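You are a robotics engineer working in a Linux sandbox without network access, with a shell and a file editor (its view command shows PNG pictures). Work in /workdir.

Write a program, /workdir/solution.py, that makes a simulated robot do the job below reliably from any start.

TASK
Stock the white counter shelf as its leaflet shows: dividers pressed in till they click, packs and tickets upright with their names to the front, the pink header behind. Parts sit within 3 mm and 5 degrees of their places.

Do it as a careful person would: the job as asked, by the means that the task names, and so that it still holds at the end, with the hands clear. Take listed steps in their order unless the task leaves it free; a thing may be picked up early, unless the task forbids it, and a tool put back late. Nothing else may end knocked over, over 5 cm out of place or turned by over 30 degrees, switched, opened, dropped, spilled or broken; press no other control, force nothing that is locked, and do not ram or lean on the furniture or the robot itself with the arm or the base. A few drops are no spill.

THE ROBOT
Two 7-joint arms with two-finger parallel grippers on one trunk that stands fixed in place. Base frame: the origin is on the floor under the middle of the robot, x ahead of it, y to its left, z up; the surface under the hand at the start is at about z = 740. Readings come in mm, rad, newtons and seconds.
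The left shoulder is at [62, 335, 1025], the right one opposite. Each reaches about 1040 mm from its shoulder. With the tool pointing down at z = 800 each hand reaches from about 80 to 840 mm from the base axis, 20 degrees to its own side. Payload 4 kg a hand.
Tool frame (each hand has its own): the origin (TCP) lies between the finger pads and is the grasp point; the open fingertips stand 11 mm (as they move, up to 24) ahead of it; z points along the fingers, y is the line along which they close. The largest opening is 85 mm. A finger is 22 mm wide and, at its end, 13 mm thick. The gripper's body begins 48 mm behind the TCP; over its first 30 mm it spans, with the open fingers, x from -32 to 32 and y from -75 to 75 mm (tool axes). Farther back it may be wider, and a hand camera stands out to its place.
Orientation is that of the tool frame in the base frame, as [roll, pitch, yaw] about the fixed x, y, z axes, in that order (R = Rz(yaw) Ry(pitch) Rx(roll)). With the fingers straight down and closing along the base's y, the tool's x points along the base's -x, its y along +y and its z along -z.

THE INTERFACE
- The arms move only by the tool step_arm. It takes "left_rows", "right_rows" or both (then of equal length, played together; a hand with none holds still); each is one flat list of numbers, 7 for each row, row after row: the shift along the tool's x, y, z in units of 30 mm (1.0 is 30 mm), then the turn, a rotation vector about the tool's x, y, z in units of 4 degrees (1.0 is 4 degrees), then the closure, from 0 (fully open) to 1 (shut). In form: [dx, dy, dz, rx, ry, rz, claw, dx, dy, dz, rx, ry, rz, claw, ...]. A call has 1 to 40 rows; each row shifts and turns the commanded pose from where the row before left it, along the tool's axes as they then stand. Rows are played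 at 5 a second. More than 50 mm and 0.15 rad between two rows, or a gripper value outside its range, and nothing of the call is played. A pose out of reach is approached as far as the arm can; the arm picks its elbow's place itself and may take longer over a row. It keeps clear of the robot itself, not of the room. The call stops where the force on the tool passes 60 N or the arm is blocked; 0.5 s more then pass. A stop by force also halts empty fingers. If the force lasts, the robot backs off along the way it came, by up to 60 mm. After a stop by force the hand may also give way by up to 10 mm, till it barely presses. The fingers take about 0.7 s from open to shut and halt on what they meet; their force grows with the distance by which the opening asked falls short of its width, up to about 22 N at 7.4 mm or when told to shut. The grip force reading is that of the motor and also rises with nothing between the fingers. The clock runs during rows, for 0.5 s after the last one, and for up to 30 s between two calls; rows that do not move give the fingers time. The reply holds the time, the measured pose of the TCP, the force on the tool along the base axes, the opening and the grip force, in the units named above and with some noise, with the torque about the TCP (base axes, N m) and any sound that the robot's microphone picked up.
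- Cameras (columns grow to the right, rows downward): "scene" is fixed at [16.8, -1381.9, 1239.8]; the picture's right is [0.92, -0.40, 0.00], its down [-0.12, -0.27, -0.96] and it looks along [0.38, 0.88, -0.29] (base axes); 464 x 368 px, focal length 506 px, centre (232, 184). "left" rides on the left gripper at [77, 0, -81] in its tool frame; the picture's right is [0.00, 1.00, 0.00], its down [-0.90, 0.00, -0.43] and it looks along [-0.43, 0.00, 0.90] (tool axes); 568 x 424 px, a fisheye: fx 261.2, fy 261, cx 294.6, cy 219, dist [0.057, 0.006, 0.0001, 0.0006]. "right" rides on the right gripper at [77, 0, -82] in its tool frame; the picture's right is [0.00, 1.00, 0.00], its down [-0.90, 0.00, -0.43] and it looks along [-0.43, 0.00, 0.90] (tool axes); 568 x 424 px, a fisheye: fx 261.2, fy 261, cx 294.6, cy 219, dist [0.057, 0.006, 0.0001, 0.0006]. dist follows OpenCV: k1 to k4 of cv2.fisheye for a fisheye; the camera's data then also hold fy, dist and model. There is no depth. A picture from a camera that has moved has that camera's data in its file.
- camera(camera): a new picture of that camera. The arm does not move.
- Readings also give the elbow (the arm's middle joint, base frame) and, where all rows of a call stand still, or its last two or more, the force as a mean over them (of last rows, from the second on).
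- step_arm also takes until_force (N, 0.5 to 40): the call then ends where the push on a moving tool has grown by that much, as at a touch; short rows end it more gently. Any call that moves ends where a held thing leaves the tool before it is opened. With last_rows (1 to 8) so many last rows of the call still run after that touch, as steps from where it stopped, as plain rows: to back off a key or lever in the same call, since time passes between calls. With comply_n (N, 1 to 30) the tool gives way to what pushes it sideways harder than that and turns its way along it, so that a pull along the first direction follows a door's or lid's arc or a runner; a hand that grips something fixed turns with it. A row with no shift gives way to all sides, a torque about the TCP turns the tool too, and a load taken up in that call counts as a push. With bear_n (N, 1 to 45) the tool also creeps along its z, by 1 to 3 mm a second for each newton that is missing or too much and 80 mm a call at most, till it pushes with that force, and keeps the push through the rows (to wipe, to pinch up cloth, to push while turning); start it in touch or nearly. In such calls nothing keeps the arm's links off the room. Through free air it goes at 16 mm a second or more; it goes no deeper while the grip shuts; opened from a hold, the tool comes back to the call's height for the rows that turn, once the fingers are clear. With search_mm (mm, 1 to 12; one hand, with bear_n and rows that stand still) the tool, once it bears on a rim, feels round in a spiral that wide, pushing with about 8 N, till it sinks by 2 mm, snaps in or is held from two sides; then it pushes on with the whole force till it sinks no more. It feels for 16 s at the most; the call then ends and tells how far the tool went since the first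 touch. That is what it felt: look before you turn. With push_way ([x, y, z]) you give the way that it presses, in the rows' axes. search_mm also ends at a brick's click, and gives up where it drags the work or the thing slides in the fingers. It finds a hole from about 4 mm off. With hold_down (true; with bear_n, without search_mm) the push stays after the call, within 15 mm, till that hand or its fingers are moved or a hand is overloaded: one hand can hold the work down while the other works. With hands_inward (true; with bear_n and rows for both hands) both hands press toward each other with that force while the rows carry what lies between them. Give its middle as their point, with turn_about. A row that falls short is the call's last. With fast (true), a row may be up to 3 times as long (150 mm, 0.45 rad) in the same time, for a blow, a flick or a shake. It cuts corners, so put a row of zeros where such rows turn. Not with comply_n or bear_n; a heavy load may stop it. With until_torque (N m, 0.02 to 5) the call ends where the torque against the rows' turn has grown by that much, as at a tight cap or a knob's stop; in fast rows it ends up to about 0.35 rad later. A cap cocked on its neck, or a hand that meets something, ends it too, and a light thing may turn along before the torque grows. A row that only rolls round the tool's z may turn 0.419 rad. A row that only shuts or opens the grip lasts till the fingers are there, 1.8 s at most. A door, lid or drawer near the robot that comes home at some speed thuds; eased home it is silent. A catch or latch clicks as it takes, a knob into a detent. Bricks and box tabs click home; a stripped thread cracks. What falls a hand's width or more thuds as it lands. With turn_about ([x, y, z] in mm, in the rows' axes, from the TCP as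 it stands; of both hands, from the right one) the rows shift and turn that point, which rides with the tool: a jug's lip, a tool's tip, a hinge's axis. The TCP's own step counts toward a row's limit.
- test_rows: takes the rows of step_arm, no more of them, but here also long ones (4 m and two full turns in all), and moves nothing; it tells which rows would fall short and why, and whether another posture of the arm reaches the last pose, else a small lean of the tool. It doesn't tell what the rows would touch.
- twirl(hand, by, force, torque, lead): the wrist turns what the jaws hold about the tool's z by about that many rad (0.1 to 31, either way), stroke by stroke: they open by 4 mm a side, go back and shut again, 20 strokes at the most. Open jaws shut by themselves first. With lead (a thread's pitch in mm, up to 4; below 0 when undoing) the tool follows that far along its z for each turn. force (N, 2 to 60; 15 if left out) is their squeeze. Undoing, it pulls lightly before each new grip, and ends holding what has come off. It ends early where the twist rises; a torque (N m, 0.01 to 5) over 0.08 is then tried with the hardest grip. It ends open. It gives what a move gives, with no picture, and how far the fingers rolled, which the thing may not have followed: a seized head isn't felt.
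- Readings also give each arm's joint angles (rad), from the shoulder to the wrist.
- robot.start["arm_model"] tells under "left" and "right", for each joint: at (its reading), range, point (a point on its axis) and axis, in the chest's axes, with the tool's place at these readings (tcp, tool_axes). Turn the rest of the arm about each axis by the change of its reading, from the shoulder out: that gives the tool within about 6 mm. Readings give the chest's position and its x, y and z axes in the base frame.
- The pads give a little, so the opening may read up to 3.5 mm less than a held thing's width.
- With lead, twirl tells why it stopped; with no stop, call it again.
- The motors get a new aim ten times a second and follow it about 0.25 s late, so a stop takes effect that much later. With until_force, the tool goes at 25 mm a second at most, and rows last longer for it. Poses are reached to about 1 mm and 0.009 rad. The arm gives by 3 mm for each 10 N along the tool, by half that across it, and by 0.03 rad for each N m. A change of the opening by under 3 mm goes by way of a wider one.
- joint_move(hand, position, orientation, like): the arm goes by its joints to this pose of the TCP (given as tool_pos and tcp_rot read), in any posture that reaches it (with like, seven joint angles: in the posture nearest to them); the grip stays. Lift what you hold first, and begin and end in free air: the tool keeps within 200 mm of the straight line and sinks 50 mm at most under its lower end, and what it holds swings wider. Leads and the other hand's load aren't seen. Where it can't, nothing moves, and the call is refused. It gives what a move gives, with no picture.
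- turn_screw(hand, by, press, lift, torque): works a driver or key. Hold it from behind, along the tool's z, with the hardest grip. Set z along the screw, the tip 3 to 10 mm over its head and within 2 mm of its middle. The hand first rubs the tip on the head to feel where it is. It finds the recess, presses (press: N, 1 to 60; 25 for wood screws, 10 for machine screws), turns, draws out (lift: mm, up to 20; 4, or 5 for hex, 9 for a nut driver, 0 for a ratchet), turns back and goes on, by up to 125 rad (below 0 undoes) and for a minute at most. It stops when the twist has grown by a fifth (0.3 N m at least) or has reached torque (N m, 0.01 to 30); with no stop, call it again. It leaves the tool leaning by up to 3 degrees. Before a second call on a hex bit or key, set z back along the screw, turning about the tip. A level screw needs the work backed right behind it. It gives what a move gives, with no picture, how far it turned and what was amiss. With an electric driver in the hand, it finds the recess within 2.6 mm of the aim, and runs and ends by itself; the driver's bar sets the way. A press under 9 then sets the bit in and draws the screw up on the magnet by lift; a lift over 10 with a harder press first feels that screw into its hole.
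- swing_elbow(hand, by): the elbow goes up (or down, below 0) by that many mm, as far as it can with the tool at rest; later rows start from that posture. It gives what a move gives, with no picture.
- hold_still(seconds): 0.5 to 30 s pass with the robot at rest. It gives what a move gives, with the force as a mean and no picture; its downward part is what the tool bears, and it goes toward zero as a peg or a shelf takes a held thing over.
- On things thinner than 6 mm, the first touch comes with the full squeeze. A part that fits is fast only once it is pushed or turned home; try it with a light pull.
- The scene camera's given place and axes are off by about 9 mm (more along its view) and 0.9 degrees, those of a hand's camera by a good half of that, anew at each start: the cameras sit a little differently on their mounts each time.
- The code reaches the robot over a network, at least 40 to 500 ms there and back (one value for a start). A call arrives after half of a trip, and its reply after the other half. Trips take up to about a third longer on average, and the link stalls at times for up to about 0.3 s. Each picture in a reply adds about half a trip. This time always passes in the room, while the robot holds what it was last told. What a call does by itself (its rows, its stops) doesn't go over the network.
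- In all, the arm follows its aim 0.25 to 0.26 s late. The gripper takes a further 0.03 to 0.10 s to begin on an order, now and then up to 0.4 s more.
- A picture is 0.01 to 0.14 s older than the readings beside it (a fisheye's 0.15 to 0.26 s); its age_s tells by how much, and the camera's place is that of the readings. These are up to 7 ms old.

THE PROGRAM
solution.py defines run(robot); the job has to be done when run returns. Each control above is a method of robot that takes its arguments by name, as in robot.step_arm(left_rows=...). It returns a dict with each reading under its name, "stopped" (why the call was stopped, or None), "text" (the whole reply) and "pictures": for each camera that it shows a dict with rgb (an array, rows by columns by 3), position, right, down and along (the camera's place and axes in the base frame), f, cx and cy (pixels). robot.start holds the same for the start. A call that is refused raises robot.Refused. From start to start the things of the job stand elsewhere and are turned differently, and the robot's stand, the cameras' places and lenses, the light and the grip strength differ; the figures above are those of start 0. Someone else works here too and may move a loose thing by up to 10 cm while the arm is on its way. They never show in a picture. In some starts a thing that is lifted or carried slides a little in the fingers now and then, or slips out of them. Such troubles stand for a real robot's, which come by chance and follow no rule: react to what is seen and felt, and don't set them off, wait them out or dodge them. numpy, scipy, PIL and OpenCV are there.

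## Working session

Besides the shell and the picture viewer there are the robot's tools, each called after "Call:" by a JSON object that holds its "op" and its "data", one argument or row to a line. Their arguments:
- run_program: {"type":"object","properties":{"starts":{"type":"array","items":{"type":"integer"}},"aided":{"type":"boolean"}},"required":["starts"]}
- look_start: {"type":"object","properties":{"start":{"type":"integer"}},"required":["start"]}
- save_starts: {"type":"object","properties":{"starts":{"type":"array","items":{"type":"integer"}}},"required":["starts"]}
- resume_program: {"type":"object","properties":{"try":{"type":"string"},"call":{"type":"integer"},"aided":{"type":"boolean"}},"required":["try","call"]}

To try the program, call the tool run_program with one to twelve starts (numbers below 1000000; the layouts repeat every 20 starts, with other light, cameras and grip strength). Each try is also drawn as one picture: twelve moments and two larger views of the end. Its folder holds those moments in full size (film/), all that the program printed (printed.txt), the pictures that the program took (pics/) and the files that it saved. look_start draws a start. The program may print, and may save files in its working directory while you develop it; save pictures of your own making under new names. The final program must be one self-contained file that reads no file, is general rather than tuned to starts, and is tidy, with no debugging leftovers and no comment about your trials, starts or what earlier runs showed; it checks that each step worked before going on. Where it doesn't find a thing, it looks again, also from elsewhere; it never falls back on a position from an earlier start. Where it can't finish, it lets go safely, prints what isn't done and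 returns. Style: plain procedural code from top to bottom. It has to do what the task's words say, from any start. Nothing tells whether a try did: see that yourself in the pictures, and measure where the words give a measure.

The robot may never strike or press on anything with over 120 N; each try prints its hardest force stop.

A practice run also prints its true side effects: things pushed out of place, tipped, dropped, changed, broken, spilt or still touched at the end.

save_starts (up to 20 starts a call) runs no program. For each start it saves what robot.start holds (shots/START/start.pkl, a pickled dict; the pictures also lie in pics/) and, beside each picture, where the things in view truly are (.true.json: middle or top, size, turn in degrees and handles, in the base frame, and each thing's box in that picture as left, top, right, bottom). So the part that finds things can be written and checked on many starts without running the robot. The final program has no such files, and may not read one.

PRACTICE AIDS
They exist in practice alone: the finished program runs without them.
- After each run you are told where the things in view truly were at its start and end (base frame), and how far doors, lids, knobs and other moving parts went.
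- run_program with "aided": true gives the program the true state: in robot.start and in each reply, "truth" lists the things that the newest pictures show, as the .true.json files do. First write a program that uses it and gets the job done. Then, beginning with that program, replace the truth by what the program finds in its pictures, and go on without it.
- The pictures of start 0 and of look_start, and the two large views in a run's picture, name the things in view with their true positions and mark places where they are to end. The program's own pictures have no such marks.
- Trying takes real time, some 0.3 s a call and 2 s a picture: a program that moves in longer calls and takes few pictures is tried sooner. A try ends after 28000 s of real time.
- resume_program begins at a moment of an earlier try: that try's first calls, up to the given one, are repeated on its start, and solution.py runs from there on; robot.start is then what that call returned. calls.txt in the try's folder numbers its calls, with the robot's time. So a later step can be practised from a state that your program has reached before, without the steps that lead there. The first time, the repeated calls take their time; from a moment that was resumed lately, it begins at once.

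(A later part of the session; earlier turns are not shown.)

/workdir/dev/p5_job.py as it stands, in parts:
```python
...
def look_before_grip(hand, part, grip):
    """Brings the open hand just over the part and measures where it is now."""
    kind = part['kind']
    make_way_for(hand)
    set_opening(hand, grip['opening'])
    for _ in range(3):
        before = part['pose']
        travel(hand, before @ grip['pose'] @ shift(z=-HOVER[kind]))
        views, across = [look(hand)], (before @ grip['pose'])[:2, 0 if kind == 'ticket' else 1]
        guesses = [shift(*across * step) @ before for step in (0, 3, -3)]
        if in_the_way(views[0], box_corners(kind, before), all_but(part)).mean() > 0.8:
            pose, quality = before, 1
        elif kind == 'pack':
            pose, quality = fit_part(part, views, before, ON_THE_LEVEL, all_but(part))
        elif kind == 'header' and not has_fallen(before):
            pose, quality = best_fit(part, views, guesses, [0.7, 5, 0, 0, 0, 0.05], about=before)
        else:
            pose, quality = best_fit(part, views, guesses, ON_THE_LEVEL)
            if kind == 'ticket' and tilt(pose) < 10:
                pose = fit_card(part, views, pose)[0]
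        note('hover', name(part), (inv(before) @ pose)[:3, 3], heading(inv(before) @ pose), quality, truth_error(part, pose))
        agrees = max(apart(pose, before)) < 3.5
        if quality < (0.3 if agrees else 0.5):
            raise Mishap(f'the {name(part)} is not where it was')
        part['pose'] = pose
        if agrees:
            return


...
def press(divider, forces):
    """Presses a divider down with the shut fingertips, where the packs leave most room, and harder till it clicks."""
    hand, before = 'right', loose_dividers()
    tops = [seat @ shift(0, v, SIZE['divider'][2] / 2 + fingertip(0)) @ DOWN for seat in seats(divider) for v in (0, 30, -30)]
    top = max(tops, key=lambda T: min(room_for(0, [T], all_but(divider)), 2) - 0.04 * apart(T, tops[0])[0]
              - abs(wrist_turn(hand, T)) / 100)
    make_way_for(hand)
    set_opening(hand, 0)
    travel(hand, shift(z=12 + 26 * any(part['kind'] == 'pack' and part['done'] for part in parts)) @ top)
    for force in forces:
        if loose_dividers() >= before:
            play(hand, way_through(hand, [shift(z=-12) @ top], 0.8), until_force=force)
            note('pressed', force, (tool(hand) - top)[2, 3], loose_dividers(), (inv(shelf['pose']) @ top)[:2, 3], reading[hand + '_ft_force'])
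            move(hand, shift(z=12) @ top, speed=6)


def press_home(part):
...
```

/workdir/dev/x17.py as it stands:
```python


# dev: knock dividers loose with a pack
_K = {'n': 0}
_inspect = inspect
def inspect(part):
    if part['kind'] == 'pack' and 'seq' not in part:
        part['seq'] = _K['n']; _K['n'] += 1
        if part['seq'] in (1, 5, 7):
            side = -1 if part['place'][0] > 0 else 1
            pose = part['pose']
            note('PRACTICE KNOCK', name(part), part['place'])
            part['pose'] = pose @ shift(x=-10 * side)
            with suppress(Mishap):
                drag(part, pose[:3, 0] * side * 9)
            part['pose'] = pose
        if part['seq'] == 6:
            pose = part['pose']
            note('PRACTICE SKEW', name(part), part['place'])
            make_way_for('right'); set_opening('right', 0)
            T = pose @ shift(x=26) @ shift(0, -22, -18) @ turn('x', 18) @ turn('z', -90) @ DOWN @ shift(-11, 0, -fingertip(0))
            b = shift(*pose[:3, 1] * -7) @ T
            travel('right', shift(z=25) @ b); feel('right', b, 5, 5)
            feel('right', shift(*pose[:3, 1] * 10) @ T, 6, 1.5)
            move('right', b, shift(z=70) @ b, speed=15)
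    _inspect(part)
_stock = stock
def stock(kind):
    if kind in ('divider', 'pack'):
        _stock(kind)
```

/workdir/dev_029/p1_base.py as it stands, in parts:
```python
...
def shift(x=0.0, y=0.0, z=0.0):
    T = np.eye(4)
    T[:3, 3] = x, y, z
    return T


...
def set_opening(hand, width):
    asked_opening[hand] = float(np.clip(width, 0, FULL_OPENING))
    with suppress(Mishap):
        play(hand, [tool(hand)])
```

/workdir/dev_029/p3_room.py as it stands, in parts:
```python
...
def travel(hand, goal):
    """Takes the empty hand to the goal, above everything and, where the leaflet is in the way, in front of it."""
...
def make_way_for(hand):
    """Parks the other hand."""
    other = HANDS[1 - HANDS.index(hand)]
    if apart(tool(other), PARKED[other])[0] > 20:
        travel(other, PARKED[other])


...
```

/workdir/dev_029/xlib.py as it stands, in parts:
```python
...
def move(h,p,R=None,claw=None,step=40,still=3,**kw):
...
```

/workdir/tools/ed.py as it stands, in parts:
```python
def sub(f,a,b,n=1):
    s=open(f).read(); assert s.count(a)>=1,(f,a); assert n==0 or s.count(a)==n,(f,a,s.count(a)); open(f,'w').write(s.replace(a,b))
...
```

```bash
cd /workdir/tools && python - <<'E'
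from ed import *
sub(p5,"""    make_way_for(hand)
    set_opening(hand, 0)
    travel(hand, shift(z=12 + 26 * any(part['kind'] == 'pack' and part['done'] for part in parts)) @ top)
""","""    above = shift(z=12 + 26 * any(part['kind'] == 'pack' and part['done'] for part in parts)) @ top
    make_way_for(hand)
    set_opening(hand, 0)
    travel(hand, above)
""")
sub(p5,"""            move(hand, shift(z=12) @ top, speed=6)

""","""            move(hand, above, speed=6)

""")
E
cd /workdir && grep -n "def press(" -A 18 dev/p5_job.py && ./build.sh dev/x17.py
```

```text
477:def press(divider, forces):
478-    """Presses a divider down with the shut fingertips, where the packs leave most room, and harder till it clicks."""
479-    hand, before = 'right', loose_dividers()
480-    tops = [seat @ shift(0, v, SIZE['divider'][2] / 2 + fingertip(0)) @ DOWN for seat in seats(divider) for v in (0, 30, -30)]
481-    top = max(tops, key=lambda T: min(room_for(0, [T], all_but(divider)), 2) - 0.04 * apart(T, tops[0])[0]
482-              - abs(wrist_turn(hand, T)) / 100)
483-    above = shift(z=12 + 26 * any(part['kind'] == 'pack' and part['done'] for part in parts)) @ top
484-    make_way_for(hand)
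485-    set_opening(hand, 0)
486-    travel(hand, above)
487-    for force in forces:
488-        if loose_dividers() >= before:
489-            play(hand, way_through(hand, [shift(z=-12) @ top], 0.8), until_force=force)
490-            note('pressed', force, (tool(hand) - top)[2, 3], loose_dividers(), (inv(shelf['pose']) @ top)[:2, 3], reading[hand + '_ft_force'])
491-            move(hand, above, speed=6)
492-
493-
494-def press_home(part):
495-    part['pressed'] = True
```

Call:
{"op": "run_program", "data": {
  "starts": [0,3,5,6],
  "aided": true
}}

```text
start 0: the program ran to its end; ended at 2383 s after 874 calls; force stops 0; side effects: none; picture: runs/030_start0/film.png
truly, at the start (base frame, mm): counter shelf middle [505.0, -152.0, 785.0], turned -93.0 degrees; white travel pack middle [542.0, 261.0, 776.0], turned -68.0 degrees; white travel pack middle [412.0, -422.0, 776.0], turned 171.0 degrees; white lane ticket middle [287.0, -2.0, 766.0], turned -90.0 degrees; yellow travel pack middle [634.0, -508.0, 776.0], turned 81.0 degrees; yellow travel pack middle [440.0, 152.0, 776.0], turned 13.0 degrees; yellow lane ticket middle [287.0, 148.0, 766.0], turned -90.0 degrees; blue travel pack middle [447.0, -547.0, 776.0], turned -80.0 degrees; blue travel pack middle [552.0, 118.0, 776.0], turned -108.0 degrees; blue lane ticket middle [287.0, -77.0, 766.0], turned -90.0 degrees; black travel pack middle [444.0, 268.0, 776.0], turned 85.0 degrees; black travel pack middle [521.0, -431.0, 776.0], turned -60.0 degrees; black lane ticket middle [287.0, 73.0, 766.0], turned -90.0 degrees; pink header board middle [292.0, -475.0, 779.0], turned -90.0 degrees; lane divider middle [307.0, -185.0, 766.0], turned -103.0 degrees; lane divider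 middle [325.0, -245.0, 766.0], turned -89.0 degrees
truly, at the end (base frame, mm): counter shelf middle [504.0, -152.0, 785.0], turned -93.0 degrees; white travel pack middle [487.0, -5.0, 796.0], turned -92.0 degrees; white travel pack middle [544.0, -8.0, 796.0], turned -93.0 degrees; white lane ticket middle [287.0, -2.0, 766.0], turned -90.0 degrees; yellow travel pack middle [481.0, -103.0, 796.0], turned -93.0 degrees; yellow travel pack middle [539.0, -105.0, 796.0], turned -93.0 degrees; yellow lane ticket middle [287.0, 148.0, 766.0], turned -90.0 degrees; blue travel pack middle [533.0, -200.0, 796.0], turned -93.0 degrees; blue travel pack middle [476.0, -199.0, 796.0], turned -93.0 degrees; blue lane ticket middle [287.0, -77.0, 766.0], turned -90.0 degrees; black travel pack middle [470.0, -295.0, 796.0], turned -92.0 degrees; black travel pack middle [530.0, -296.0, 796.0], turned -94.0 degrees; black lane ticket middle [287.0, 73.0, 766.0], turned -90.0 degrees; pink header board middle [292.0, -475.0, 779.0], turned -90.0 degrees; lane divider middle [501.0, -248.0, 777.0], turned -93.0 degrees; lane divider middle [506.0, -152.0, 777.0], turned -93.0 degrees
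Trying again: the white pack is not where it was.
Trying again: the part slipped out of the fingers.
Trying again: the part slipped out of the fingers.
Trying again: the part slipped out of the fingers.
Trying again: the black pack is not seen in its place.
Not done: pink header, blue ticket, white ticket, black ticket, yellow ticket

start 3: the program ran to its end; ended at 1586 s after 544 calls; force stops 0; side effects: none; picture: runs/030_start3/film.png
truly, at the start (base frame, mm): counter shelf middle [574.0, -143.0, 785.0], turned -89.0 degrees; white travel pack middle [681.0, 212.0, 776.0], turned -87.0 degrees; white travel pack middle [480.0, -413.0, 776.0], turned -105.0 degrees; white lane ticket middle [337.0, -2.0, 766.0], turned -90.0 degrees; yellow travel pack middle [701.0, -479.0, 776.0], turned 79.0 degrees; yellow travel pack middle [399.0, 118.0, 776.0], turned -88.0 degrees; yellow lane ticket middle [337.0, 148.0, 766.0], turned -90.0 degrees; blue travel pack middle [600.0, -523.0, 776.0], turned -94.0 degrees; blue travel pack middle [531.0, 148.0, 776.0], turned -58.0 degrees; blue lane ticket middle [337.0, -77.0, 766.0], turned -90.0 degrees; black travel pack middle [475.0, 278.0, 776.0], turned -134.0 degrees; black travel pack middle [623.0, -405.0, 776.0], turned 104.0 degrees; black lane ticket middle [337.0, 73.0, 766.0], turned -90.0 degrees; pink header board middle [342.0, -475.0, 779.0], turned -90.0 degrees; lane divider middle [353.0, -184.0, 766.0], turned -92.0 degrees; lane divider middle [402.0, -254.0, 766.0], turned -101.0 degrees
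truly, at the end (base frame, mm): counter shelf middle [574.0, -143.0, 785.0], turned -89.0 degrees; white travel pack middle [546.0, 0.0, 796.0], turned -90.0 degrees; white travel pack middle [603.0, 2.0, 796.0], turned -89.0 degrees; white lane ticket middle [337.0, -2.0, 766.0], turned -90.0 degrees; yellow travel pack middle [547.0, -96.0, 796.0], turned -89.0 degrees; yellow travel pack middle [604.0, -95.0, 796.0], turned -89.0 degrees; yellow lane ticket middle [337.0, 148.0, 766.0], turned -90.0 degrees; blue travel pack middle [606.0, -191.0, 796.0], turned -90.0 degrees; blue travel pack middle [548.0, -192.0, 796.0], turned -89.0 degrees; blue lane ticket middle [337.0, -77.0, 766.0], turned -90.0 degrees; black travel pack middle [549.0, -287.0, 796.0], turned -89.0 degrees; black travel pack middle [609.0, -286.0, 796.0], turned -90.0 degrees; black lane ticket middle [337.0, 73.0, 766.0], turned -90.0 degrees; pink header board middle [342.0, -475.0, 779.0], turned -90.0 degrees; lane divider middle [576.0, -143.0, 777.0], turned -89.0 degrees; lane divider middle [578.0, -239.0, 777.0], turned -89.0 degrees
truly, parts that move: pink tray right inner wall turns from 90 (shut) to 0 (open) degrees: 0 at the start, 0 to 0 on the way, 0 at the end; pink tray right wall top turns from 90 (shut) to 0 (open) degrees: 0 at the start, 0 to 0 on the way, 0 at the end
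Trying again: the part slipped out of the fingers.
Trying again: the yellow pack is not where it was.
Trying again: the black pack is not seen in its place.
Not done: pink header, yellow ticket, black ticket, white ticket, blue ticket, a divider that came loose

start 5: the program ran to its end; ended at 1530 s after 560 calls; force stops 0; side effects: none; picture: runs/030_start5/film.png
truly, at the start (base frame, mm): counter shelf middle [589.0, -113.0, 785.0], turned -88.0 degrees; white travel pack middle [656.0, 323.0, 776.0], turned -101.0 degrees; white travel pack middle [515.0, -385.0, 776.0], turned -116.0 degrees; white lane ticket middle [387.0, 48.0, 766.0], turned -90.0 degrees; yellow travel pack middle [625.0, -417.0, 776.0], turned 84.0 degrees; yellow travel pack middle [530.0, 180.0, 776.0], turned -84.0 degrees; yellow lane ticket middle [387.0, 198.0, 766.0], turned -90.0 degrees; blue travel pack middle [519.0, -493.0, 776.0], turned 164.0 degrees; blue travel pack middle [680.0, 202.0, 776.0], turned -114.0 degrees; blue lane ticket middle [387.0, -27.0, 766.0], turned -90.0 degrees; black travel pack middle [450.0, 307.0, 776.0], turned -152.0 degrees; black travel pack middle [717.0, -404.0, 776.0], turned -65.0 degrees; black lane ticket middle [387.0, 123.0, 766.0], turned -90.0 degrees; pink header board middle [392.0, -425.0, 779.0], turned -90.0 degrees; lane divider middle [394.0, -163.0, 766.0], turned -85.0 degrees; lane divider middle [425.0, -207.0, 766.0], turned -96.0 degrees
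truly, at the end (base frame, mm): counter shelf middle [589.0, -113.0, 785.0], turned -88.0 degrees; white travel pack middle [556.0, 30.0, 796.0], turned -87.0 degrees; white travel pack middle [614.0, 31.0, 796.0], turned -88.0 degrees; white lane ticket middle [387.0, 48.0, 766.0], turned -90.0 degrees; yellow travel pack middle [620.0, -64.0, 796.0], turned -88.0 degrees; yellow travel pack middle [559.0, -68.0, 796.0], turned -87.0 degrees; yellow lane ticket middle [387.0, 198.0, 766.0], turned -90.0 degrees; blue travel pack middle [624.0, -160.0, 796.0], turned -87.0 degrees; blue travel pack middle [565.0, -164.0, 796.0], turned -88.0 degrees; blue lane ticket middle [387.0, -27.0, 766.0], turned -90.0 degrees; black travel pack middle [568.0, -258.0, 796.0], turned -88.0 degrees; black travel pack middle [628.0, -257.0, 796.0], turned -88.0 degrees; black lane ticket middle [387.0, 123.0, 766.0], turned -90.0 degrees; pink header board middle [392.0, -425.0, 779.0], turned -90.0 degrees; lane divider middle [591.0, -113.0, 777.0], turned -88.0 degrees; lane divider middle [595.0, -209.0, 777.0], turned -88.0 degrees
truly, parts that move: pink tray right inner wall turns from 90 (shut) to 0 (open) degrees: 0 at the start, 0 to 0 on the way, 0 at the end
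Trying again: the black pack is not seen in its place.
Not done: pink header, blue ticket, white ticket, black ticket, yellow ticket

start 6: the program ran to its end; ended at 1506 s after 551 calls; force stops 0; side effects: none; picture: runs/030_start6/film.png
truly, at the start (base frame, mm): counter shelf middle [610.0, -97.0, 785.0], turned -88.0 degrees; white travel pack middle [678.0, 326.0, 776.0], turned -116.0 degrees; white travel pack middle [501.0, -383.0, 776.0], turned -39.0 degrees; white lane ticket middle [387.0, 48.0, 766.0], turned -90.0 degrees; yellow travel pack middle [684.0, -509.0, 776.0], turned 77.0 degrees; yellow travel pack middle [527.0, 187.0, 776.0], turned -65.0 degrees; yellow lane ticket middle [387.0, 198.0, 766.0], turned -90.0 degrees; blue travel pack middle [567.0, -516.0, 776.0], turned -91.0 degrees; blue travel pack middle [615.0, 198.0, 776.0], turned -94.0 degrees; blue lane ticket middle [387.0, -27.0, 766.0], turned -90.0 degrees; black travel pack middle [547.0, 313.0, 776.0], turned 115.0 degrees; black travel pack middle [625.0, -373.0, 776.0], turned -70.0 degrees; black lane ticket middle [387.0, 123.0, 766.0], turned -90.0 degrees; pink header board middle [392.0, -425.0, 779.0], turned -90.0 degrees; lane divider middle [439.0, -128.0, 766.0], turned -110.0 degrees; lane divider middle [446.0, -190.0, 766.0], turned -102.0 degrees
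truly, at the end (base frame, mm): counter shelf middle [610.0, -97.0, 785.0], turned -88.0 degrees; white travel pack middle [580.0, 46.0, 796.0], turned -88.0 degrees; white travel pack middle [638.0, 49.0, 796.0], turned -88.0 degrees; white lane ticket middle [387.0, 48.0, 766.0], turned -90.0 degrees; yellow travel pack middle [582.0, -50.0, 796.0], turned -88.0 degrees; yellow travel pack middle [641.0, -48.0, 796.0], turned -88.0 degrees; yellow lane ticket middle [387.0, 198.0, 766.0], turned -90.0 degrees; blue travel pack middle [644.0, -144.0, 796.0], turned -88.0 degrees; blue travel pack middle [585.0, -146.0, 796.0], turned -88.0 degrees; blue lane ticket middle [387.0, -27.0, 766.0], turned -90.0 degrees; black travel pack middle [588.0, -242.0, 796.0], turned -88.0 degrees; black travel pack middle [647.0, -241.0, 796.0], turned -88.0 degrees; black lane ticket middle [387.0, 123.0, 766.0], turned -90.0 degrees; pink header board middle [392.0, -425.0, 779.0], turned -90.0 degrees; lane divider middle [612.0, -97.0, 777.0], turned -88.0 degrees; lane divider middle [615.0, -193.0, 777.0], turned -88.0 degrees
Trying again: the black pack is not seen in its place.
Not done: pink header, yellow ticket, black ticket, white ticket, blue ticket
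```

```bash
cd /workdir; for s in 0 3 5 6; do echo == $s; grep -n -E "PRACTICE|pressed|pop|snap|MISHAP|Traceback|dragged|DROPPED" runs/030_start$s/notes.txt | cut -c1-220; done
```

```text
== 0
43:[105]    >> stopped in row 3 (right hand): the force on the tool changed by as much as was asked; the  ['heard: snap']
52:[132]    >> stopped in row 15 (right hand): the force on the tool changed by as much as was asked; the ['heard: snap']
61:[163]    >> stopped in row 19 (right hand): the force on the tool changed by as much as was asked; the ['heard: snap']
62:[163] pressed 4 -0.08 -1 [-96.0, -0.0] [0.6, 0.0, 0.8]
65:[171] MISHAP the white pack is not where it was
83:[221] MISHAP the part slipped out of the fingers
84:[222] DROPPED black pack [379.64, -383.64, 816.25] 0.0 NOW [376.0, -417.0, 762.0] yaw -51.0 tilt 90
111:[285] MISHAP the part slipped out of the fingers
112:[286] DROPPED black pack [406.24, -27.91, 811.51] 0.0 NOW [364.0, -55.0, 762.0] yaw -109.0 tilt 90
140:[393] PRACTICE KNOCK black pack (144.0, 29, 55.75)
141:[400]    >>  ['heard: pop']
142:[400] dragged black pack [0.46, 8.99, -0.0] [-0.1, 0.02, 0.02] [0.3, 7.6, -0.1] [0.0, -2.5, 3.4] NOW [530.0, -292.0, 796.0] yaw -93.0 tilt 0
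146:[411] dragged black pack [-2.48, -1.51, 0.0] [0.33, 0.37, -0.18] [-1.7, -1.1, -0.1] [0.4, -0.5, 3.9] NOW [529.0, -294.0, 796.0] yaw -93.0 tilt 0
150:[420]    >> stopped in row 12 (right hand): the force on the tool changed by as much as was asked; the ['heard: snap']
151:[420] pressed 4 0.02 0 [96.0, -30.0] [-0.7, 0.6, 0.6]
168:[471] MISHAP the part slipped out of the fingers
169:[472] DROPPED yellow pack [393.15, 47.4, 820.55] 0.0 NOW [424.0, 86.0, 762.0] yaw -55.0 tilt 90
181:[512]    >>  ['heard: pop']
197:[568]    >> stopped in row 14 (right hand): the force on the tool changed by as much as was asked; the ['heard: snap']
198:[568] pressed 4 -0.18 0 [-96.0, -30.0] [-1.0, -0.6, 0.7]
212:[616] PRACTICE KNOCK yellow pack (-48.0, -29, 55.75)
213:[623] dragged yellow pack [-0.47, -8.99, 0.0] [0.88, 0.73, -0.18] [-0.8, -8.4, 0.0] [-1.0, 2.0, 2.9] NOW [480.0, -107.0, 796.0] yaw -93.0 tilt 0
217:[637] dragged yellow pack [1.67, 4.71, 0.0] [0.28, -0.52, -0.08] [1.4, 3.9, -0.1] [0.8, -1.6, 3.7] NOW [481.0, -103.0, 796.0] yaw -93.0 tilt 0
224:[652]    >>  ['heard: pop']
227:[664] PRACTICE SKEW black pack (144.0, -29, 55.75)
231:[674] MISHAP the black pack is not seen in its place
237:[693] dragged black pack [-17.14, -3.98, 0.0] [0.14, 0.75, -0.28] [-15.9, -4.7, 0.1] [1.0, 0.6, 4.4] NOW [463.0, -295.0, 796.0] yaw -85.0 tilt 0
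255:[743]    >> stopped in row 12 (right hand): the force on the tool changed by as much as was asked; the ['heard: snap']
256:[743] pressed 4 -0.18 0 [96.0, 0.0] [-0.3, -1.2, 1.0]
266:[785] PRACTICE KNOCK white pack (-144.0, -29, 55.75)
267:[791]    >>  ['heard: pop']
268:[791] dragged white pack [-0.47, -8.99, 0.0] [0.55, 0.25, -0.28] [-0.7, -8.0, -0.1] [-1.1, 2.5, 4.6] NOW [484.0, -12.0, 796.0] yaw -93.0 tilt 0
272:[802] dragged white pack [2.8, 4.85, 0.0] [0.18, 0.1, -0.28] [3.1, 4.7, -0.2] [-0.6, -0.3, 4.6] NOW [487.0, -7.0, 796.0] yaw -92.0 tilt 0
276:[811]    >> stopped in row 10 (right hand): the force on the tool changed by as much as was asked; the ['heard: snap']
277:[811] pressed 4 0.02 0 [-96.0, 0.0] [0.4, -0.3, 0.9]
298:[832] dragged blue pack [1.12, -2.88, 0.0] [0.15, -0.14, -0.58] [1.2, -2.5, 0.0] [-1.0, 0.9, 3.8] NOW [476.0, -199.0, 796.0] yaw -93.0 tilt 0
325:[859] dragged black pack [1.98, -2.73, 0.0] [-0.16, 0.1, -0.08] [1.8, -1.8, -0.1] [-1.0, 0.8, 3.9] NOW [470.0, -295.0, 796.0] yaw -92.0 tilt 0
== 3
39:[93]    >> stopped in row 28 (right hand): the force on the tool changed by as much as was asked; the ['heard: snap']
48:[105] MISHAP the part slipped out of the fingers
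49:[106] DROPPED divider [354.68, -184.13, 805.9] 0.0 NOW [353.0, -185.0, 766.0] yaw -92.0 tilt 0
60:[135]    >> stopped in row 5 (right hand): the force on the tool changed by as much as was asked; the  ['heard: snap']
68:[155]    >> stopped in row 4 (right hand): the force on the tool changed by as much as was asked; the  ['heard: snap']
85:[212] PRACTICE KNOCK black pack (144.0, 29, 55.75)
86:[217] dragged black pack [-0.18, 9.0, -0.0] [-0.33, 0.33, -0.08] [0.6, 7.7, -0.2] [0.3, -0.8, 1.8] NOW [608.0, -282.0, 796.0] yaw -89.0 tilt 0
90:[228] dragged black pack [0.92, -5.46, 0.0] [-0.16, -0.82, -0.38] [1.9, -4.7, 0.2] [-0.5, 0.5, 3.6] NOW [609.0, -286.0, 796.0] yaw -89.0 tilt 0
95:[236] MISHAP the yellow pack is not where it was
134:[355] PRACTICE KNOCK yellow pack (-48.0, -29, 55.75)
135:[360]    >>  ['heard: pop']
136:[360] dragged yellow pack [0.17, -9.0, 0.0] [0.59, 0.08, -0.18] [0.5, -7.4, 0.3] [0.3, 2.0, 3.6] NOW [547.0, -101.0, 796.0] yaw -89.0 tilt 0
140:[370] dragged yellow pack [-0.26, 5.97, 0.0] [0.62, 0.2, -0.28] [0.1, 5.2, 0.3] [0.0, -0.9, 2.4] NOW [548.0, -95.0, 796.0] yaw -89.0 tilt 0
144:[379] pressed 4 0.12 1 [-96.0, -0.0] [-0.6, 0.2, 0.7]
145:[382]    >> stopped in row 17 (right hand): the force on the tool changed by as much as was asked; the ['heard: pop']
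146:[382] pressed 7 -0.08 2 [-96.0, -0.0] [-0.2, 0.8, 0.2]
147:[387]    >> stopped in row 13 (right hand): the force on the tool changed by as much as was asked; the ['heard: snap']
148:[387] pressed 4 -0.08 1 [0.0, 0.0] [0.0, 0.5, 1.6]
149:[392] pressed 4 0.02 1 [96.0, -0.0] [0.0, 0.4, -0.4]
150:[395] pressed 7 0.02 1 [96.0, -0.0] [-0.3, -0.3, 0.4]
156:[417] PRACTICE SKEW black pack (144.0, -29, 55.75)
160:[426] MISHAP the black pack is not seen in its place
166:[441] dragged black pack [-15.86, -2.1, 0.0] [0.31, -0.08, -0.18] [-15.5, -1.5, 0.0] [0.9, 0.2, 3.5] NOW [543.0, -287.0, 796.0] yaw -81.0 tilt 0
189:[512] PRACTICE KNOCK white pack (-144.0, -29, 55.75)
190:[518] dragged white pack [0.17, -9.0, 0.0] [0.33, 0.1, -0.18] [0.7, -7.0, -0.1] [-0.3, 1.6, 3.8] NOW [545.0, -5.0, 796.0] yaw -90.0 tilt 0
194:[529] dragged white pack [-0.49, 5.67, 0.0] [-0.11, -0.06, -0.28] [0.5, 5.7, -0.1] [-0.1, -0.5, 3.6] NOW [546.0, 0.0, 796.0] yaw -90.0 tilt 0
== 5
42:[82]    >> stopped in row 3 (right hand): the force on the tool changed by as much as was asked; the  ['heard: snap']
50:[106]    >> stopped in row 5 (right hand): the force on the tool changed by as much as was asked; the  ['heard: snap']
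58:[130]    >> stopped in row 5 (right hand): the force on the tool changed by as much as was asked; the  ['heard: snap']
75:[192] PRACTICE KNOCK yellow pack (-48.0, 29, 55.75)
76:[200] dragged yellow pack [0.4, -8.99, 0.0] [-0.12, 0.72, -0.08] [1.4, -7.5, -0.2] [-1.5, 1.1, 4.3] NOW [618.0, -68.0, 796.0] yaw -88.0 tilt 0
80:[214] dragged yellow pack [1.23, 4.4, 0.0] [0.55, -0.44, -0.18] [1.3, 3.3, 0.0] [-0.7, -1.9, 3.8] NOW [620.0, -65.0, 796.0] yaw -88.0 tilt 0
92:[257] dragged blue pack [0.68, 2.55, 0.0] [0.75, 0.42, -0.48] [1.2, 1.2, 0.0] [-1.4, -1.7, 3.0] NOW [624.0, -160.0, 796.0] yaw -87.0 tilt 0
121:[361] PRACTICE KNOCK blue pack (48.0, -29, 55.75)
122:[366]    >>  ['heard: pop']
123:[366] dragged blue pack [-0.41, 8.99, -0.0] [0.4, -0.07, -0.48] [-0.8, 9.0, 0.0] [0.2, -2.0, 2.4] NOW [564.0, -157.0, 796.0] yaw -87.0 tilt 0
127:[379] dragged blue pack [1.6, -5.54, 0.0] [0.15, 0.05, -0.48] [1.5, -4.9, -0.2] [-0.9, 0.9, 3.0] NOW [565.0, -162.0, 796.0] yaw -87.0 tilt 0
131:[388] pressed 4 -0.08 1 [96.0, 0.0] [0.3, -0.3, 0.3]
132:[391] pressed 7 0.02 1 [96.0, 0.0] [-0.2, -0.8, 0.2]
133:[396]    >> stopped in row 15 (right hand): the force on the tool changed by as much as was asked; the ['heard: snap']
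134:[396] pressed 4 -0.18 0 [0.0, 0.0] [-0.1, 0.5, 0.4]
140:[421] PRACTICE SKEW black pack (144.0, -29, 55.75)
144:[430] MISHAP the black pack is not seen in its place
150:[449] dragged black pack [-16.99, -2.96, 0.0] [1.98, 0.68, 0.12] [-16.4, -2.1, 0.0] [1.2, 0.5, 2.7] NOW [561.0, -258.0, 796.0] yaw -79.0 tilt 1
173:[522] PRACTICE KNOCK white pack (-144.0, -29, 55.75)
174:[527]    >>  ['heard: pop']
175:[527] dragged white pack [0.39, -8.99, 0.0] [-0.14, 0.81, -0.28] [-0.8, -7.8, -0.1] [-0.1, 1.7, 3.1] NOW [557.0, 25.0, 796.0] yaw -87.0 tilt 0
179:[540] dragged white pack [-0.64, 5.26, 0.0] [0.42, 0.17, -0.28] [-0.8, 4.6, 0.0] [0.6, -1.5, 3.7] NOW [556.0, 30.0, 796.0] yaw -87.0 tilt 0
183:[549]    >> stopped in row 14 (right hand): the force on the tool changed by as much as was asked; the ['heard: snap']
184:[549] pressed 4 0.02 0 [-96.0, 0.0] [-0.2, 0.5, 2.1]
== 6
39:[92]    >> stopped in row 6 (right hand): the force on the tool changed by as much as was asked; the  ['heard: snap']
47:[117]    >> stopped in row 4 (right hand): the force on the tool changed by as much as was asked; the  ['heard: snap']
57:[146]    >> stopped in row 20 (right hand): the force on the tool changed by as much as was asked; the ['heard: snap']
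58:[146] pressed 4 0.12 -1 [-96.0, 0.0] [-0.6, -0.4, 0.0]
73:[205] PRACTICE KNOCK black pack (144.0, 29, 55.75)
74:[211] dragged black pack [-0.3, 9.0, -0.0] [0.74, -0.61, -0.18] [0.1, 7.9, 0.0] [0.1, -3.3, 3.1] NOW [647.0, -235.0, 796.0] yaw -88.0 tilt 0
78:[223] dragged black pack [-0.46, -5.8, 0.0] [0.2, -0.1, -0.18] [-0.4, -5.3, 0.0] [1.3, 0.7, 2.6] NOW [647.0, -240.0, 796.0] yaw -88.0 tilt 0
111:[341] PRACTICE KNOCK yellow pack (-48.0, -29, 55.75)
112:[346]    >>  ['heard: pop']
113:[346] dragged yellow pack [0.29, -9.0, 0.0] [0.44, -1.12, -0.18] [-0.3, -7.4, 0.0] [-0.1, 1.3, 1.9] NOW [583.0, -55.0, 796.0] yaw -88.0 tilt 0
117:[358] dragged yellow pack [-1.07, 4.45, 0.0] [-0.55, 0.66, -0.08] [-0.3, 3.8, 0.0] [-0.7, -0.6, 4.3] NOW [583.0, -51.0, 796.0] yaw -88.0 tilt 0
121:[367]    >> stopped in row 13 (right hand): the force on the tool changed by as much as was asked; the ['heard: snap']
122:[367] pressed 4 -0.08 0 [0.0, 0.0] [-0.4, -0.2, -0.1]
132:[411] PRACTICE SKEW black pack (144.0, -29, 55.75)
136:[420] MISHAP the black pack is not seen in its place
142:[437] dragged black pack [-16.82, -1.71, 0.0] [-0.28, 0.62, -0.18] [-16.5, -1.6, 0.0] [0.0, -0.1, 1.0] NOW [581.0, -241.0, 796.0] yaw -81.0 tilt 0
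165:[515] PRACTICE KNOCK white pack (-144.0, -29, 55.75)
166:[520]    >>  ['heard: pop']
167:[520] dragged white pack [0.29, -9.0, 0.0] [-0.21, -0.56, -0.38] [0.6, -7.6, 0.0] [-0.9, 1.4, 3.1] NOW [579.0, 41.0, 796.0] yaw -88.0 tilt 0
171:[531] dragged white pack [0.67, 5.63, 0.0] [0.32, 0.48, -0.38] [1.1, 5.4, -0.1] [0.5, -1.1, 2.9] NOW [580.0, 46.0, 796.0] yaw -88.0 tilt 0
175:[540]    >> stopped in row 14 (right hand): the force on the tool changed by as much as was asked; the ['heard: snap']
176:[540] pressed 4 -0.08 0 [-96.0, 0.0] [-0.1, -0.1, 1.3]
```

```bash
cd /workdir && sed -n 168,256p runs/030_start0/notes.txt | cut -c1-230; grep -l "pop" runs/02[0-9]_*/notes.txt | wc -l; ls runs/02[0-9]_*/notes.txt | wc -l;  grep -c "pop" runs/02[0-9]_*/notes.txt | grep -v ":0"
```

```text
[471] MISHAP the part slipped out of the fingers
[472] DROPPED yellow pack [393.15, 47.4, 820.55] 0.0 NOW [424.0, 86.0, 762.0] yaw -55.0 tilt 90
[483] neighbours [('white ticket', np.float64(1.0), [0.5, 0.0]), ('black ticket', np.float64(0.75), [1.3, 0.2])]
[483] match yellow pack False [422.71, 88.57, 775.75] 168.86 0.0 0.68 0.2 [1.67, 1.47, 1.69, 1.64, 1.72, 1.67, 1.64, 1.48]
[483] match yellow pack False [424.41, 86.27, 762.0] -83.59 90.0 0.91 0.79 [2.01, 1.59, 2.31, 2.7, 1.96, 1.66, 1.98, 1.66]
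[483] match yellow pack True [424.31, 86.25, 762.96] 121.0 90.99 0.95 0.86 [2.13, 2.7, 2.29, 2.79, 2.05, 1.84, 1.97, 1.85]
[483] again yellow pack [424.31, 86.25, 762.96] 121.0 90.99 0.9 T[0.0, 1.0, -0.4] y4 t90
[487] hover yellow pack [4.77, -0.03, 1.51] 0.02 0.55 T[-4.7, 1.0, -2.0] y5 t90
[489] hover yellow pack [-0.06, 0.01, -0.35] -0.0 0.53 T[-4.6, 1.0, -1.6] y5 t90
[494] closed yellow pack left [0.0, 0.12, 0.41] 71.4 [-0.7, 0.9, 1.5]
[494] route yellow pack [420.33, -13.33] 78.0 81.0 81.0
[499] meeting [420.0, -20.0, 850.0] 0 [18.0, 0.0, 38.0] -137.97 -40.5
[504] closed yellow pack right [0.51, -2.22, 0.93] 44.2 [-1.1, -3.5, 0.7]
[512]    >>  ['heard: pop']
[512] route yellow pack [377.69, -28.14] 81.0 40.0 40.0
[521] set down True [-0.09, -1.15, 1.28] T[-5.1, -1.4, 0.2] y1 t1
[535] neighbours [('blue ticket', np.float64(0.84), [0.7, 0.4]), ('white ticket', np.float64(0.91), [0.8, 0.0]), ('black ticket', np.float64(0.56), [2.1, 1.0])]
[535] match yellow pack False [372.59, 4.89, 775.75] -91.92 0.0 0.9 0.81 [1.89, 2.0, 2.25, 4.22, 1.89, 2.01, 2.25, 4.22]
[535] match yellow pack False [372.33, 3.98, 782.0] -91.92 90.0 0.9 0.42 [1.25, 1.61, 1.27, 1.81, 1.25, 1.6, 1.27, 1.81]
[535] match yellow pack True [372.57, 4.91, 776.18] -91.89 0.19 0.92 0.83 [1.93, 2.23, 2.3, 4.24, 1.53, 1.68, 1.53, 1.71]
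[535] again yellow pack [372.59, 4.89, 775.75] -91.92 0.0 0.85 T[0.9, 0.4, 0.2] y-0 t0
[538] hover yellow pack [-0.5, 0.25, 0.0] 0.12 0.84 T[1.4, 0.2, 0.2] y-0 t0
[544] closed yellow pack right [1.21, 0.82, 0.55] 43.7 [0.3, 0.4, -0.5]
[544] route yellow pack [391.9, -87.38] 40.0 46.0 46.0
[553] set down True [-1.07, 1.48, 0.0] T[-0.7, 1.7, 0.2] y0 t0
[559] pushed yellow pack False [-0.68, 0.06, -1.42] T[0.1, -0.3, 0.2] y0 t0
[564] shelf check [-0.06, 0.16] 0.01 0.88
[564] fits [0.83, 0.84, 0.44, 0.42, 0.67, 0.84]
[564] measure yellow pack [-1.53, -0.62, 0.0] [0.0, 0.0, -0.1] 0.83 TRUE T[0.2, -0.4, 0.2] y-0 t0
[568]    >> stopped in row 14 (right hand): the force on the tool changed by as much as was asked; the ['heard: snap']
[568] pressed 4 -0.18 0 [-96.0, -30.0] [-1.0, -0.6, 0.7]
[572] hover blue pack [-0.6, -1.15, 0.0] 0.39 0.9 T[1.0, 0.0, 0.2] y-0 t0
[574] closed blue pack right [-0.31, -0.25, 0.65] 43.4 [-0.7, 1.5, -0.4]
[574] route blue pack [391.9, 105.14] 40.0 40.0 40.0
[583] set down True [-0.09, 0.56, -0.2] T[0.6, 0.5, 0.2] y-0 t0
[590] pushed blue pack False [-0.43, -0.14, -0.96] T[0.3, -0.5, 0.2] y-0 t0
[595] shelf check [-0.1, -0.1] 0.01 0.83
[595] fits [0.89, 0.88, 0.38, 0.33, 0.59, 0.89]
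[595] measure blue pack [-0.87, -0.68, 0.0] [0.0, 0.0, -0.03] 0.89 TRUE T[0.4, -0.4, 0.2] y-0 t0
[599] hover yellow pack [-0.34, 0.04, 0.0] -0.03 0.73 T[-0.7, 0.2, 0.2] y-1 t0
[601] closed yellow pack right [0.01, 0.56, -0.05] 43.2 [1.0, 0.6, 0.4]
[601] route yellow pack [377.69, -383.56] 40.0 46.0 46.0
[608] set down True [-0.87, 0.6, 0.1] T[-1.4, 0.5, 0.2] y-0 t0
[615] pushed yellow pack False [0.65, 0.01, -1.36] T[-1.7, -0.5, 0.2] y-0 t0
[616] PRACTICE KNOCK yellow pack (-48.0, -29, 55.75)
[623] dragged yellow pack [-0.47, -8.99, 0.0] [0.88, 0.73, -0.18] [-0.8, -8.4, 0.0] [-1.0, 2.0, 2.9] NOW [480.0, -107.0, 796.0] yaw -93.0 tilt 0
[628] shelf check [0.11, -0.01] 0.01 0.83
[628] fits [0.72, 0.74, 0.36, 0.29, 0.77, 0.56]
[628] measure yellow pack [4.21, -1.04, 0.0] [0.0, 0.0, 0.13] 0.72 TRUE T[5.2, -0.1, 0.2] y-0 t0
[637] dragged yellow pack [1.67, 4.71, 0.0] [0.28, -0.52, -0.08] [1.4, 3.9, -0.1] [0.8, -1.6, 3.7] NOW [481.0, -103.0, 796.0] yaw -93.0 tilt 0
[642] shelf check [-0.03, 0.05] -0.01 0.83
[642] fits [0.8, 0.33, 0.81, 0.29, 0.82, 0.82]
[642] measure yellow pack [0.54, 0.52, 0.0] [0.0, 0.0, 0.36] 0.8 TRUE T[1.2, 0.6, 0.2] y-0 t0
[645] hover black pack [-0.25, 1.33, 0.0] -0.12 0.7 T[0.1, 0.4, 0.2] y0 t0
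[647] closed black pack right [-0.32, -0.1, 0.85] 43.9 [-0.2, 0.5, 0.1]
[647] route black pack [363.48, -191.04] 40.0 46.0 46.0
[652]    >>  ['heard: pop']
[656] set down True [0.2, -0.6, 5.42] T[-1.2, -0.5, 2.2] y-0 t4
[663] pushed black pack False [0.11, 0.05, 0.84] T[-3.5, -0.6, 0.2] y-0 t0
[664] PRACTICE SKEW black pack (144.0, -29, 55.75)
[674] shelf check [0.15, -0.39] -0.09 0.76
[674] fits [0.32, 0.28, 0.33, 0.35, 0.24, 0.29]
[674] measure black pack [-1.17, 0.29, 0.0] [0.0, 0.0, -1.18] 0.0 TRUE T[-4.0, 8.0, 0.2] y8 t0
[674] MISHAP the black pack is not seen in its place
[684] neighbours []
[684] match black pack False [477.96, -289.15, 795.75] -84.31 0.0 0.56 0.68 [1.72, 1.32, 1.75, 3.05, 1.53, 1.15, 2.15, 3.03]
[684] match black pack False [481.11, -300.12, 782.0] 73.45 90.0 0.44 0.2 [0.97, 0.59, 0.8, 0.55, 1.19, 0.87, 1.78, 1.12]
[684] match black pack True [479.61, -288.15, 798.27] -80.55 6.54 0.65 0.46 [1.48, 1.28, 2.08, 2.41, 0.98, 0.68, 1.21, 0.74]
[684] again black pack [477.96, -289.15, 795.75] -84.31 0.0 0.74 T[0.9, -0.0, 0.2] y-1 t0
[693] dragged black pack [-17.14, -3.98, 0.0] [0.14, 0.75, -0.28] [-15.9, -4.7, 0.1] [1.0, 0.6, 4.4] NOW [463.0, -295.0, 796.0] yaw -85.0 tilt 0
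[703] neighbours []
[703] match black pack False [482.04, -305.9, 795.75] 15.66 0.0 0.43 0.2 [1.38, 1.06, 1.74, 1.5, 1.77, 0.97, 1.63, 1.09]
[703] match black pack False [467.51, -291.43, 782.0] 128.02 90.0 0.43 0.29 [1.18, 0.47, 1.22, 0.7, 1.5, 0.94, 1.57, 1.17]
[703] match black pack True [488.68, -305.0, 807.19] 17.87 153.39 0.52 0.18 [0.47, 0.94, 0.63, 1.0, 1.0, 1.01, 1.07, 1.01]
[703] again black pack [467.51, -291.43, 782.0] 128.02 90.0 0.35 T[0.0, 14.0, 5.8] y-33 t0
[712] match black pack False [462.61, -294.31, 795.75] -84.49 0.0 0.5 0.69 [1.38, 1.4, 1.79, 3.05, 1.56, 1.05, 1.96, 1.4]
[712] match black pack False [474.9, -298.48, 802.0] 47.71 90.0 0.48 0.3 [1.56, 0.23, 0.61, 0.47, 1.11, 0.93, 1.18, 1.21]
[712] match black pack True [467.25, -295.1, 797.32] -84.82 7.42 0.52 0.54 [1.64, 1.29, 1.5, 2.67, 1.05, 0.42, 0.91, 0.47]
[712] again black pack [462.61, -294.31, 795.75] -84.49 0.0 0.71 T[0.7, 0.3, 0.2] y-1 t0
[715] hover black pack [-0.65, 0.39, 0.0] -0.21 0.77 T[1.4, -0.1, 0.2] y-0 t0
[717] closed black pack right [0.05, 0.48, 0.05] 43.6 [0.2, -0.2, -0.6]
[717] route black pack [390.93, -289.37] 81.0 46.0 40.0
[727] set down True [-0.03, -0.15, 5.96] T[-0.3, 0.2, 3.2] y0 t6
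[734] pushed black pack False [-0.78, 0.01, -0.72] T[-2.6, 0.0, 0.2] y0 t0
[739] shelf check [0.1, -0.32] 0.08 0.79
[739] fits [0.61, 0.57, 0.45, 0.38, 0.54, 0.65]
[739] measure black pack [0.45, -0.19, 0.0] [0.0, 0.0, 0.27] 0.61 TRUE T[-2.8, 0.2, 0.2] y-0 t0
[743]    >> stopped in row 12 (right hand): the force on the tool changed by as much as was asked; the ['heard: snap']
[743] pressed 4 -0.18 0 [96.0, 0.0] [-0.3, -1.2, 1.0]
10
52
runs/021_start0/notes.txt:1
runs/022_start5/notes.txt:2
runs/024_start60/notes.txt:1
runs/024_start66/notes.txt:2
runs/025_start76/notes.txt:1
runs/025_start77/notes.txt:1
runs/025_start79/notes.txt:1
runs/028_start99/notes.txt:1
runs/029_start16/notes.txt:1
runs/029_start8/notes.txt:1
```

```bash
cd /workdir && sed -n 128,156p runs/030_start3/notes.txt | cut -c1-260; cat dev/rec.py
```

```text
[333] measure blue pack [-0.23, -1.17, 0.0] [0.0, 0.0, -0.13] 0.9 TRUE T[-1.1, -0.3, 0.2] y-0 t0
[337] hover yellow pack [-0.79, -0.16, 0.0] 0.11 0.8 T[1.2, 0.4, 0.2] y0 t0
[339] closed yellow pack right [-0.21, 0.02, -0.05] 43.2 [0.0, 0.0, -0.2]
[339] route yellow pack [457.85, -375.29] 40.0 40.0 40.0
[348] set down True [0.14, 0.92, 0.1] T[0.8, 1.5, 0.2] y-0 t0
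[354] pushed yellow pack False [0.43, -0.78, -0.06] T[0.9, -0.5, 0.2] y-0 t0
[355] PRACTICE KNOCK yellow pack (-48.0, -29, 55.75)
[360]    >>  ['heard: pop']
[360] dragged yellow pack [0.17, -9.0, 0.0] [0.59, 0.08, -0.18] [0.5, -7.4, 0.3] [0.3, 2.0, 3.6] NOW [547.0, -101.0, 796.0] yaw -89.0 tilt 0
[365] shelf check [0.04, -0.11] 0.02 0.88
[365] fits [0.66, 0.51, 0.47, 0.41, 0.81, 0.6]
[365] measure yellow pack [5.37, 0.11, 0.0] [0.0, 0.0, -0.14] 0.81 TRUE T[3.9, 0.6, 0.2] y-0 t0
[370] dragged yellow pack [-0.26, 5.97, 0.0] [0.62, 0.2, -0.28] [0.1, 5.2, 0.3] [0.0, -0.9, 2.4] NOW [548.0, -95.0, 796.0] yaw -89.0 tilt 0
[375] shelf check [0.05, -0.07] -0.01 0.88
[375] fits [0.82, 0.47, 0.4, 0.38, 0.67, 0.82]
[375] measure yellow pack [-0.44, 0.37, 0.0] [0.0, 0.0, 0.05] 0.82 TRUE T[-1.2, 0.7, 0.2] y-0 t0
[379] pressed 4 0.12 1 [-96.0, -0.0] [-0.6, 0.2, 0.7]
[382]    >> stopped in row 17 (right hand): the force on the tool changed by as much as was asked; the ['heard: pop']
[382] pressed 7 -0.08 2 [-96.0, -0.0] [-0.2, 0.8, 0.2]
[387]    >> stopped in row 13 (right hand): the force on the tool changed by as much as was asked; the ['heard: snap']
[387] pressed 4 -0.08 1 [0.0, 0.0] [0.0, 0.5, 1.6]
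[392] pressed 4 0.02 1 [96.0, -0.0] [0.0, 0.4, -0.4]
[395] pressed 7 0.02 1 [96.0, -0.0] [-0.3, -0.3, 0.4]
[399] hover black pack [1.17, 2.44, 0.0] 0.48 0.76 T[-1.9, -0.7, 0.2] y0 t0
[401] closed black pack right [-0.14, 0.26, 0.12] 43.6 [0.2, -0.3, -0.3]
[401] route black pack [443.36, -18.57] 40.0 40.0 40.0
[409] set down True [0.13, 0.12, 4.4] T[-1.3, 0.1, 0.2] y-0 t1
[416] pushed black pack False [0.01, 0.51, 0.22] T[-2.1, 0.1, 0.2] y-0 t0
[417] PRACTICE SKEW black pack (144.0, -29, 55.75)


# ---- development recorder (not part of the final program) ----
import pickle as _pickle, traceback as _tb, builtins as _b
_LOG = []
_TXT = []
def note(*a):
    _TXT.append('[%d] ' % (len(_LOG) - 1) + ' '.join(str(np.round(x, 2).tolist()) if isinstance(x, (np.ndarray, float, np.floating)) else str(x) for x in a))
def truth_error(part, pose):
    """truth minus belief, in the believed frame"""
    for m, kw, r in reversed(_LOG[-3:]):
        c = [t for t in r.get('truth', []) if part['kind'] in t['name'] and (part['kind'] in ('divider', 'header') or part['colour'] in t['name'])]
        if c:
            t = min(c, key=lambda t: norm(np.subtract(t['centre'], pose[:3, 3])))
            d = apply(inv(pose), t['centre'])
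            return 'T%s y%.0f t%s' % (np.round(d, 1).tolist(), (t['yaw'] - heading(pose) + 90) % 180 - 90, t['tilt'])
    return 'T?'
def truth_now(part):
    for m, kw, r in reversed(_LOG[-3:]):
        c = [t for t in r.get('truth', []) if part['kind'] in t['name'] and (part['kind'] in ('divider', 'header') or part['colour'] in t['name'])]
        if c:
            t = min(c, key=lambda t: norm(np.subtract(t['centre'], part['pose'][:3, 3])))
            return 'NOW %s yaw %s tilt %s' % (t['centre'], t['yaw'], t['tilt'])
    return 'NOW ?'
import time as _time
_STATES = []
def _snapshot():
    return dict(parts=[{k: (list(v) if isinstance(v, list) else v) for k, v in p.items()} for p in parts], shelf=shelf.get('pose'),
                fixtures=[dict(f) for f in fixtures[2:]], mount=dict(mount), wood_tone=dict(wood_tone), work_area=work_area.copy(),
                asked_opening=dict(asked_opening), heard=[h for h in heard if h], wound_up=set(globals().get('wound_up', ())))
class _Rec:
    def __init__(self, r):
        self._r = r; self.start = r.start; self.Refused = r.Refused
        _LOG.append(('start', {}, r.start))
    def __getattr__(self, name):
        def f(**kw):
            _STATES.append(_snapshot())
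            try:
                out = getattr(self._r, name)(**kw)
            except self._r.Refused as e:
                _LOG.append((name, kw, {'refused': str(e)})); note('REFUSED', name, e); raise
            _LOG.append((name, kw, out))
            extra = [l for l in out['text'].split('\n') if not l.startswith(('t:', 'left', 'right', 'chest', 'taken', 'stops so far', 'stopped in'))]
            if name != 'test_rows' and (extra or out.get('stopped')) and not (not extra and 'changed by as much' in out['stopped']): note('   >>', (out.get('stopped') or '')[:90], [e[:120] for e in extra])
            return out
        return f
_run = run
def run(robot):
    t0 = _time.time()
    try:
        _run(_Rec(robot))
    except Exception:
        _TXT.append(_tb.format_exc()); print(_tb.format_exc()[-700:])
    finally:
        note('END real', _time.time() - t0, 'cpu', _time.process_time(), 'sim', reading.get('t'))
        _pickle.dump(_LOG, open('log.pkl', 'wb')); _pickle.dump(_STATES, open('states.pkl', 'wb')); open('notes.txt', 'w').write('\n'.join(_TXT) + '\n')
```

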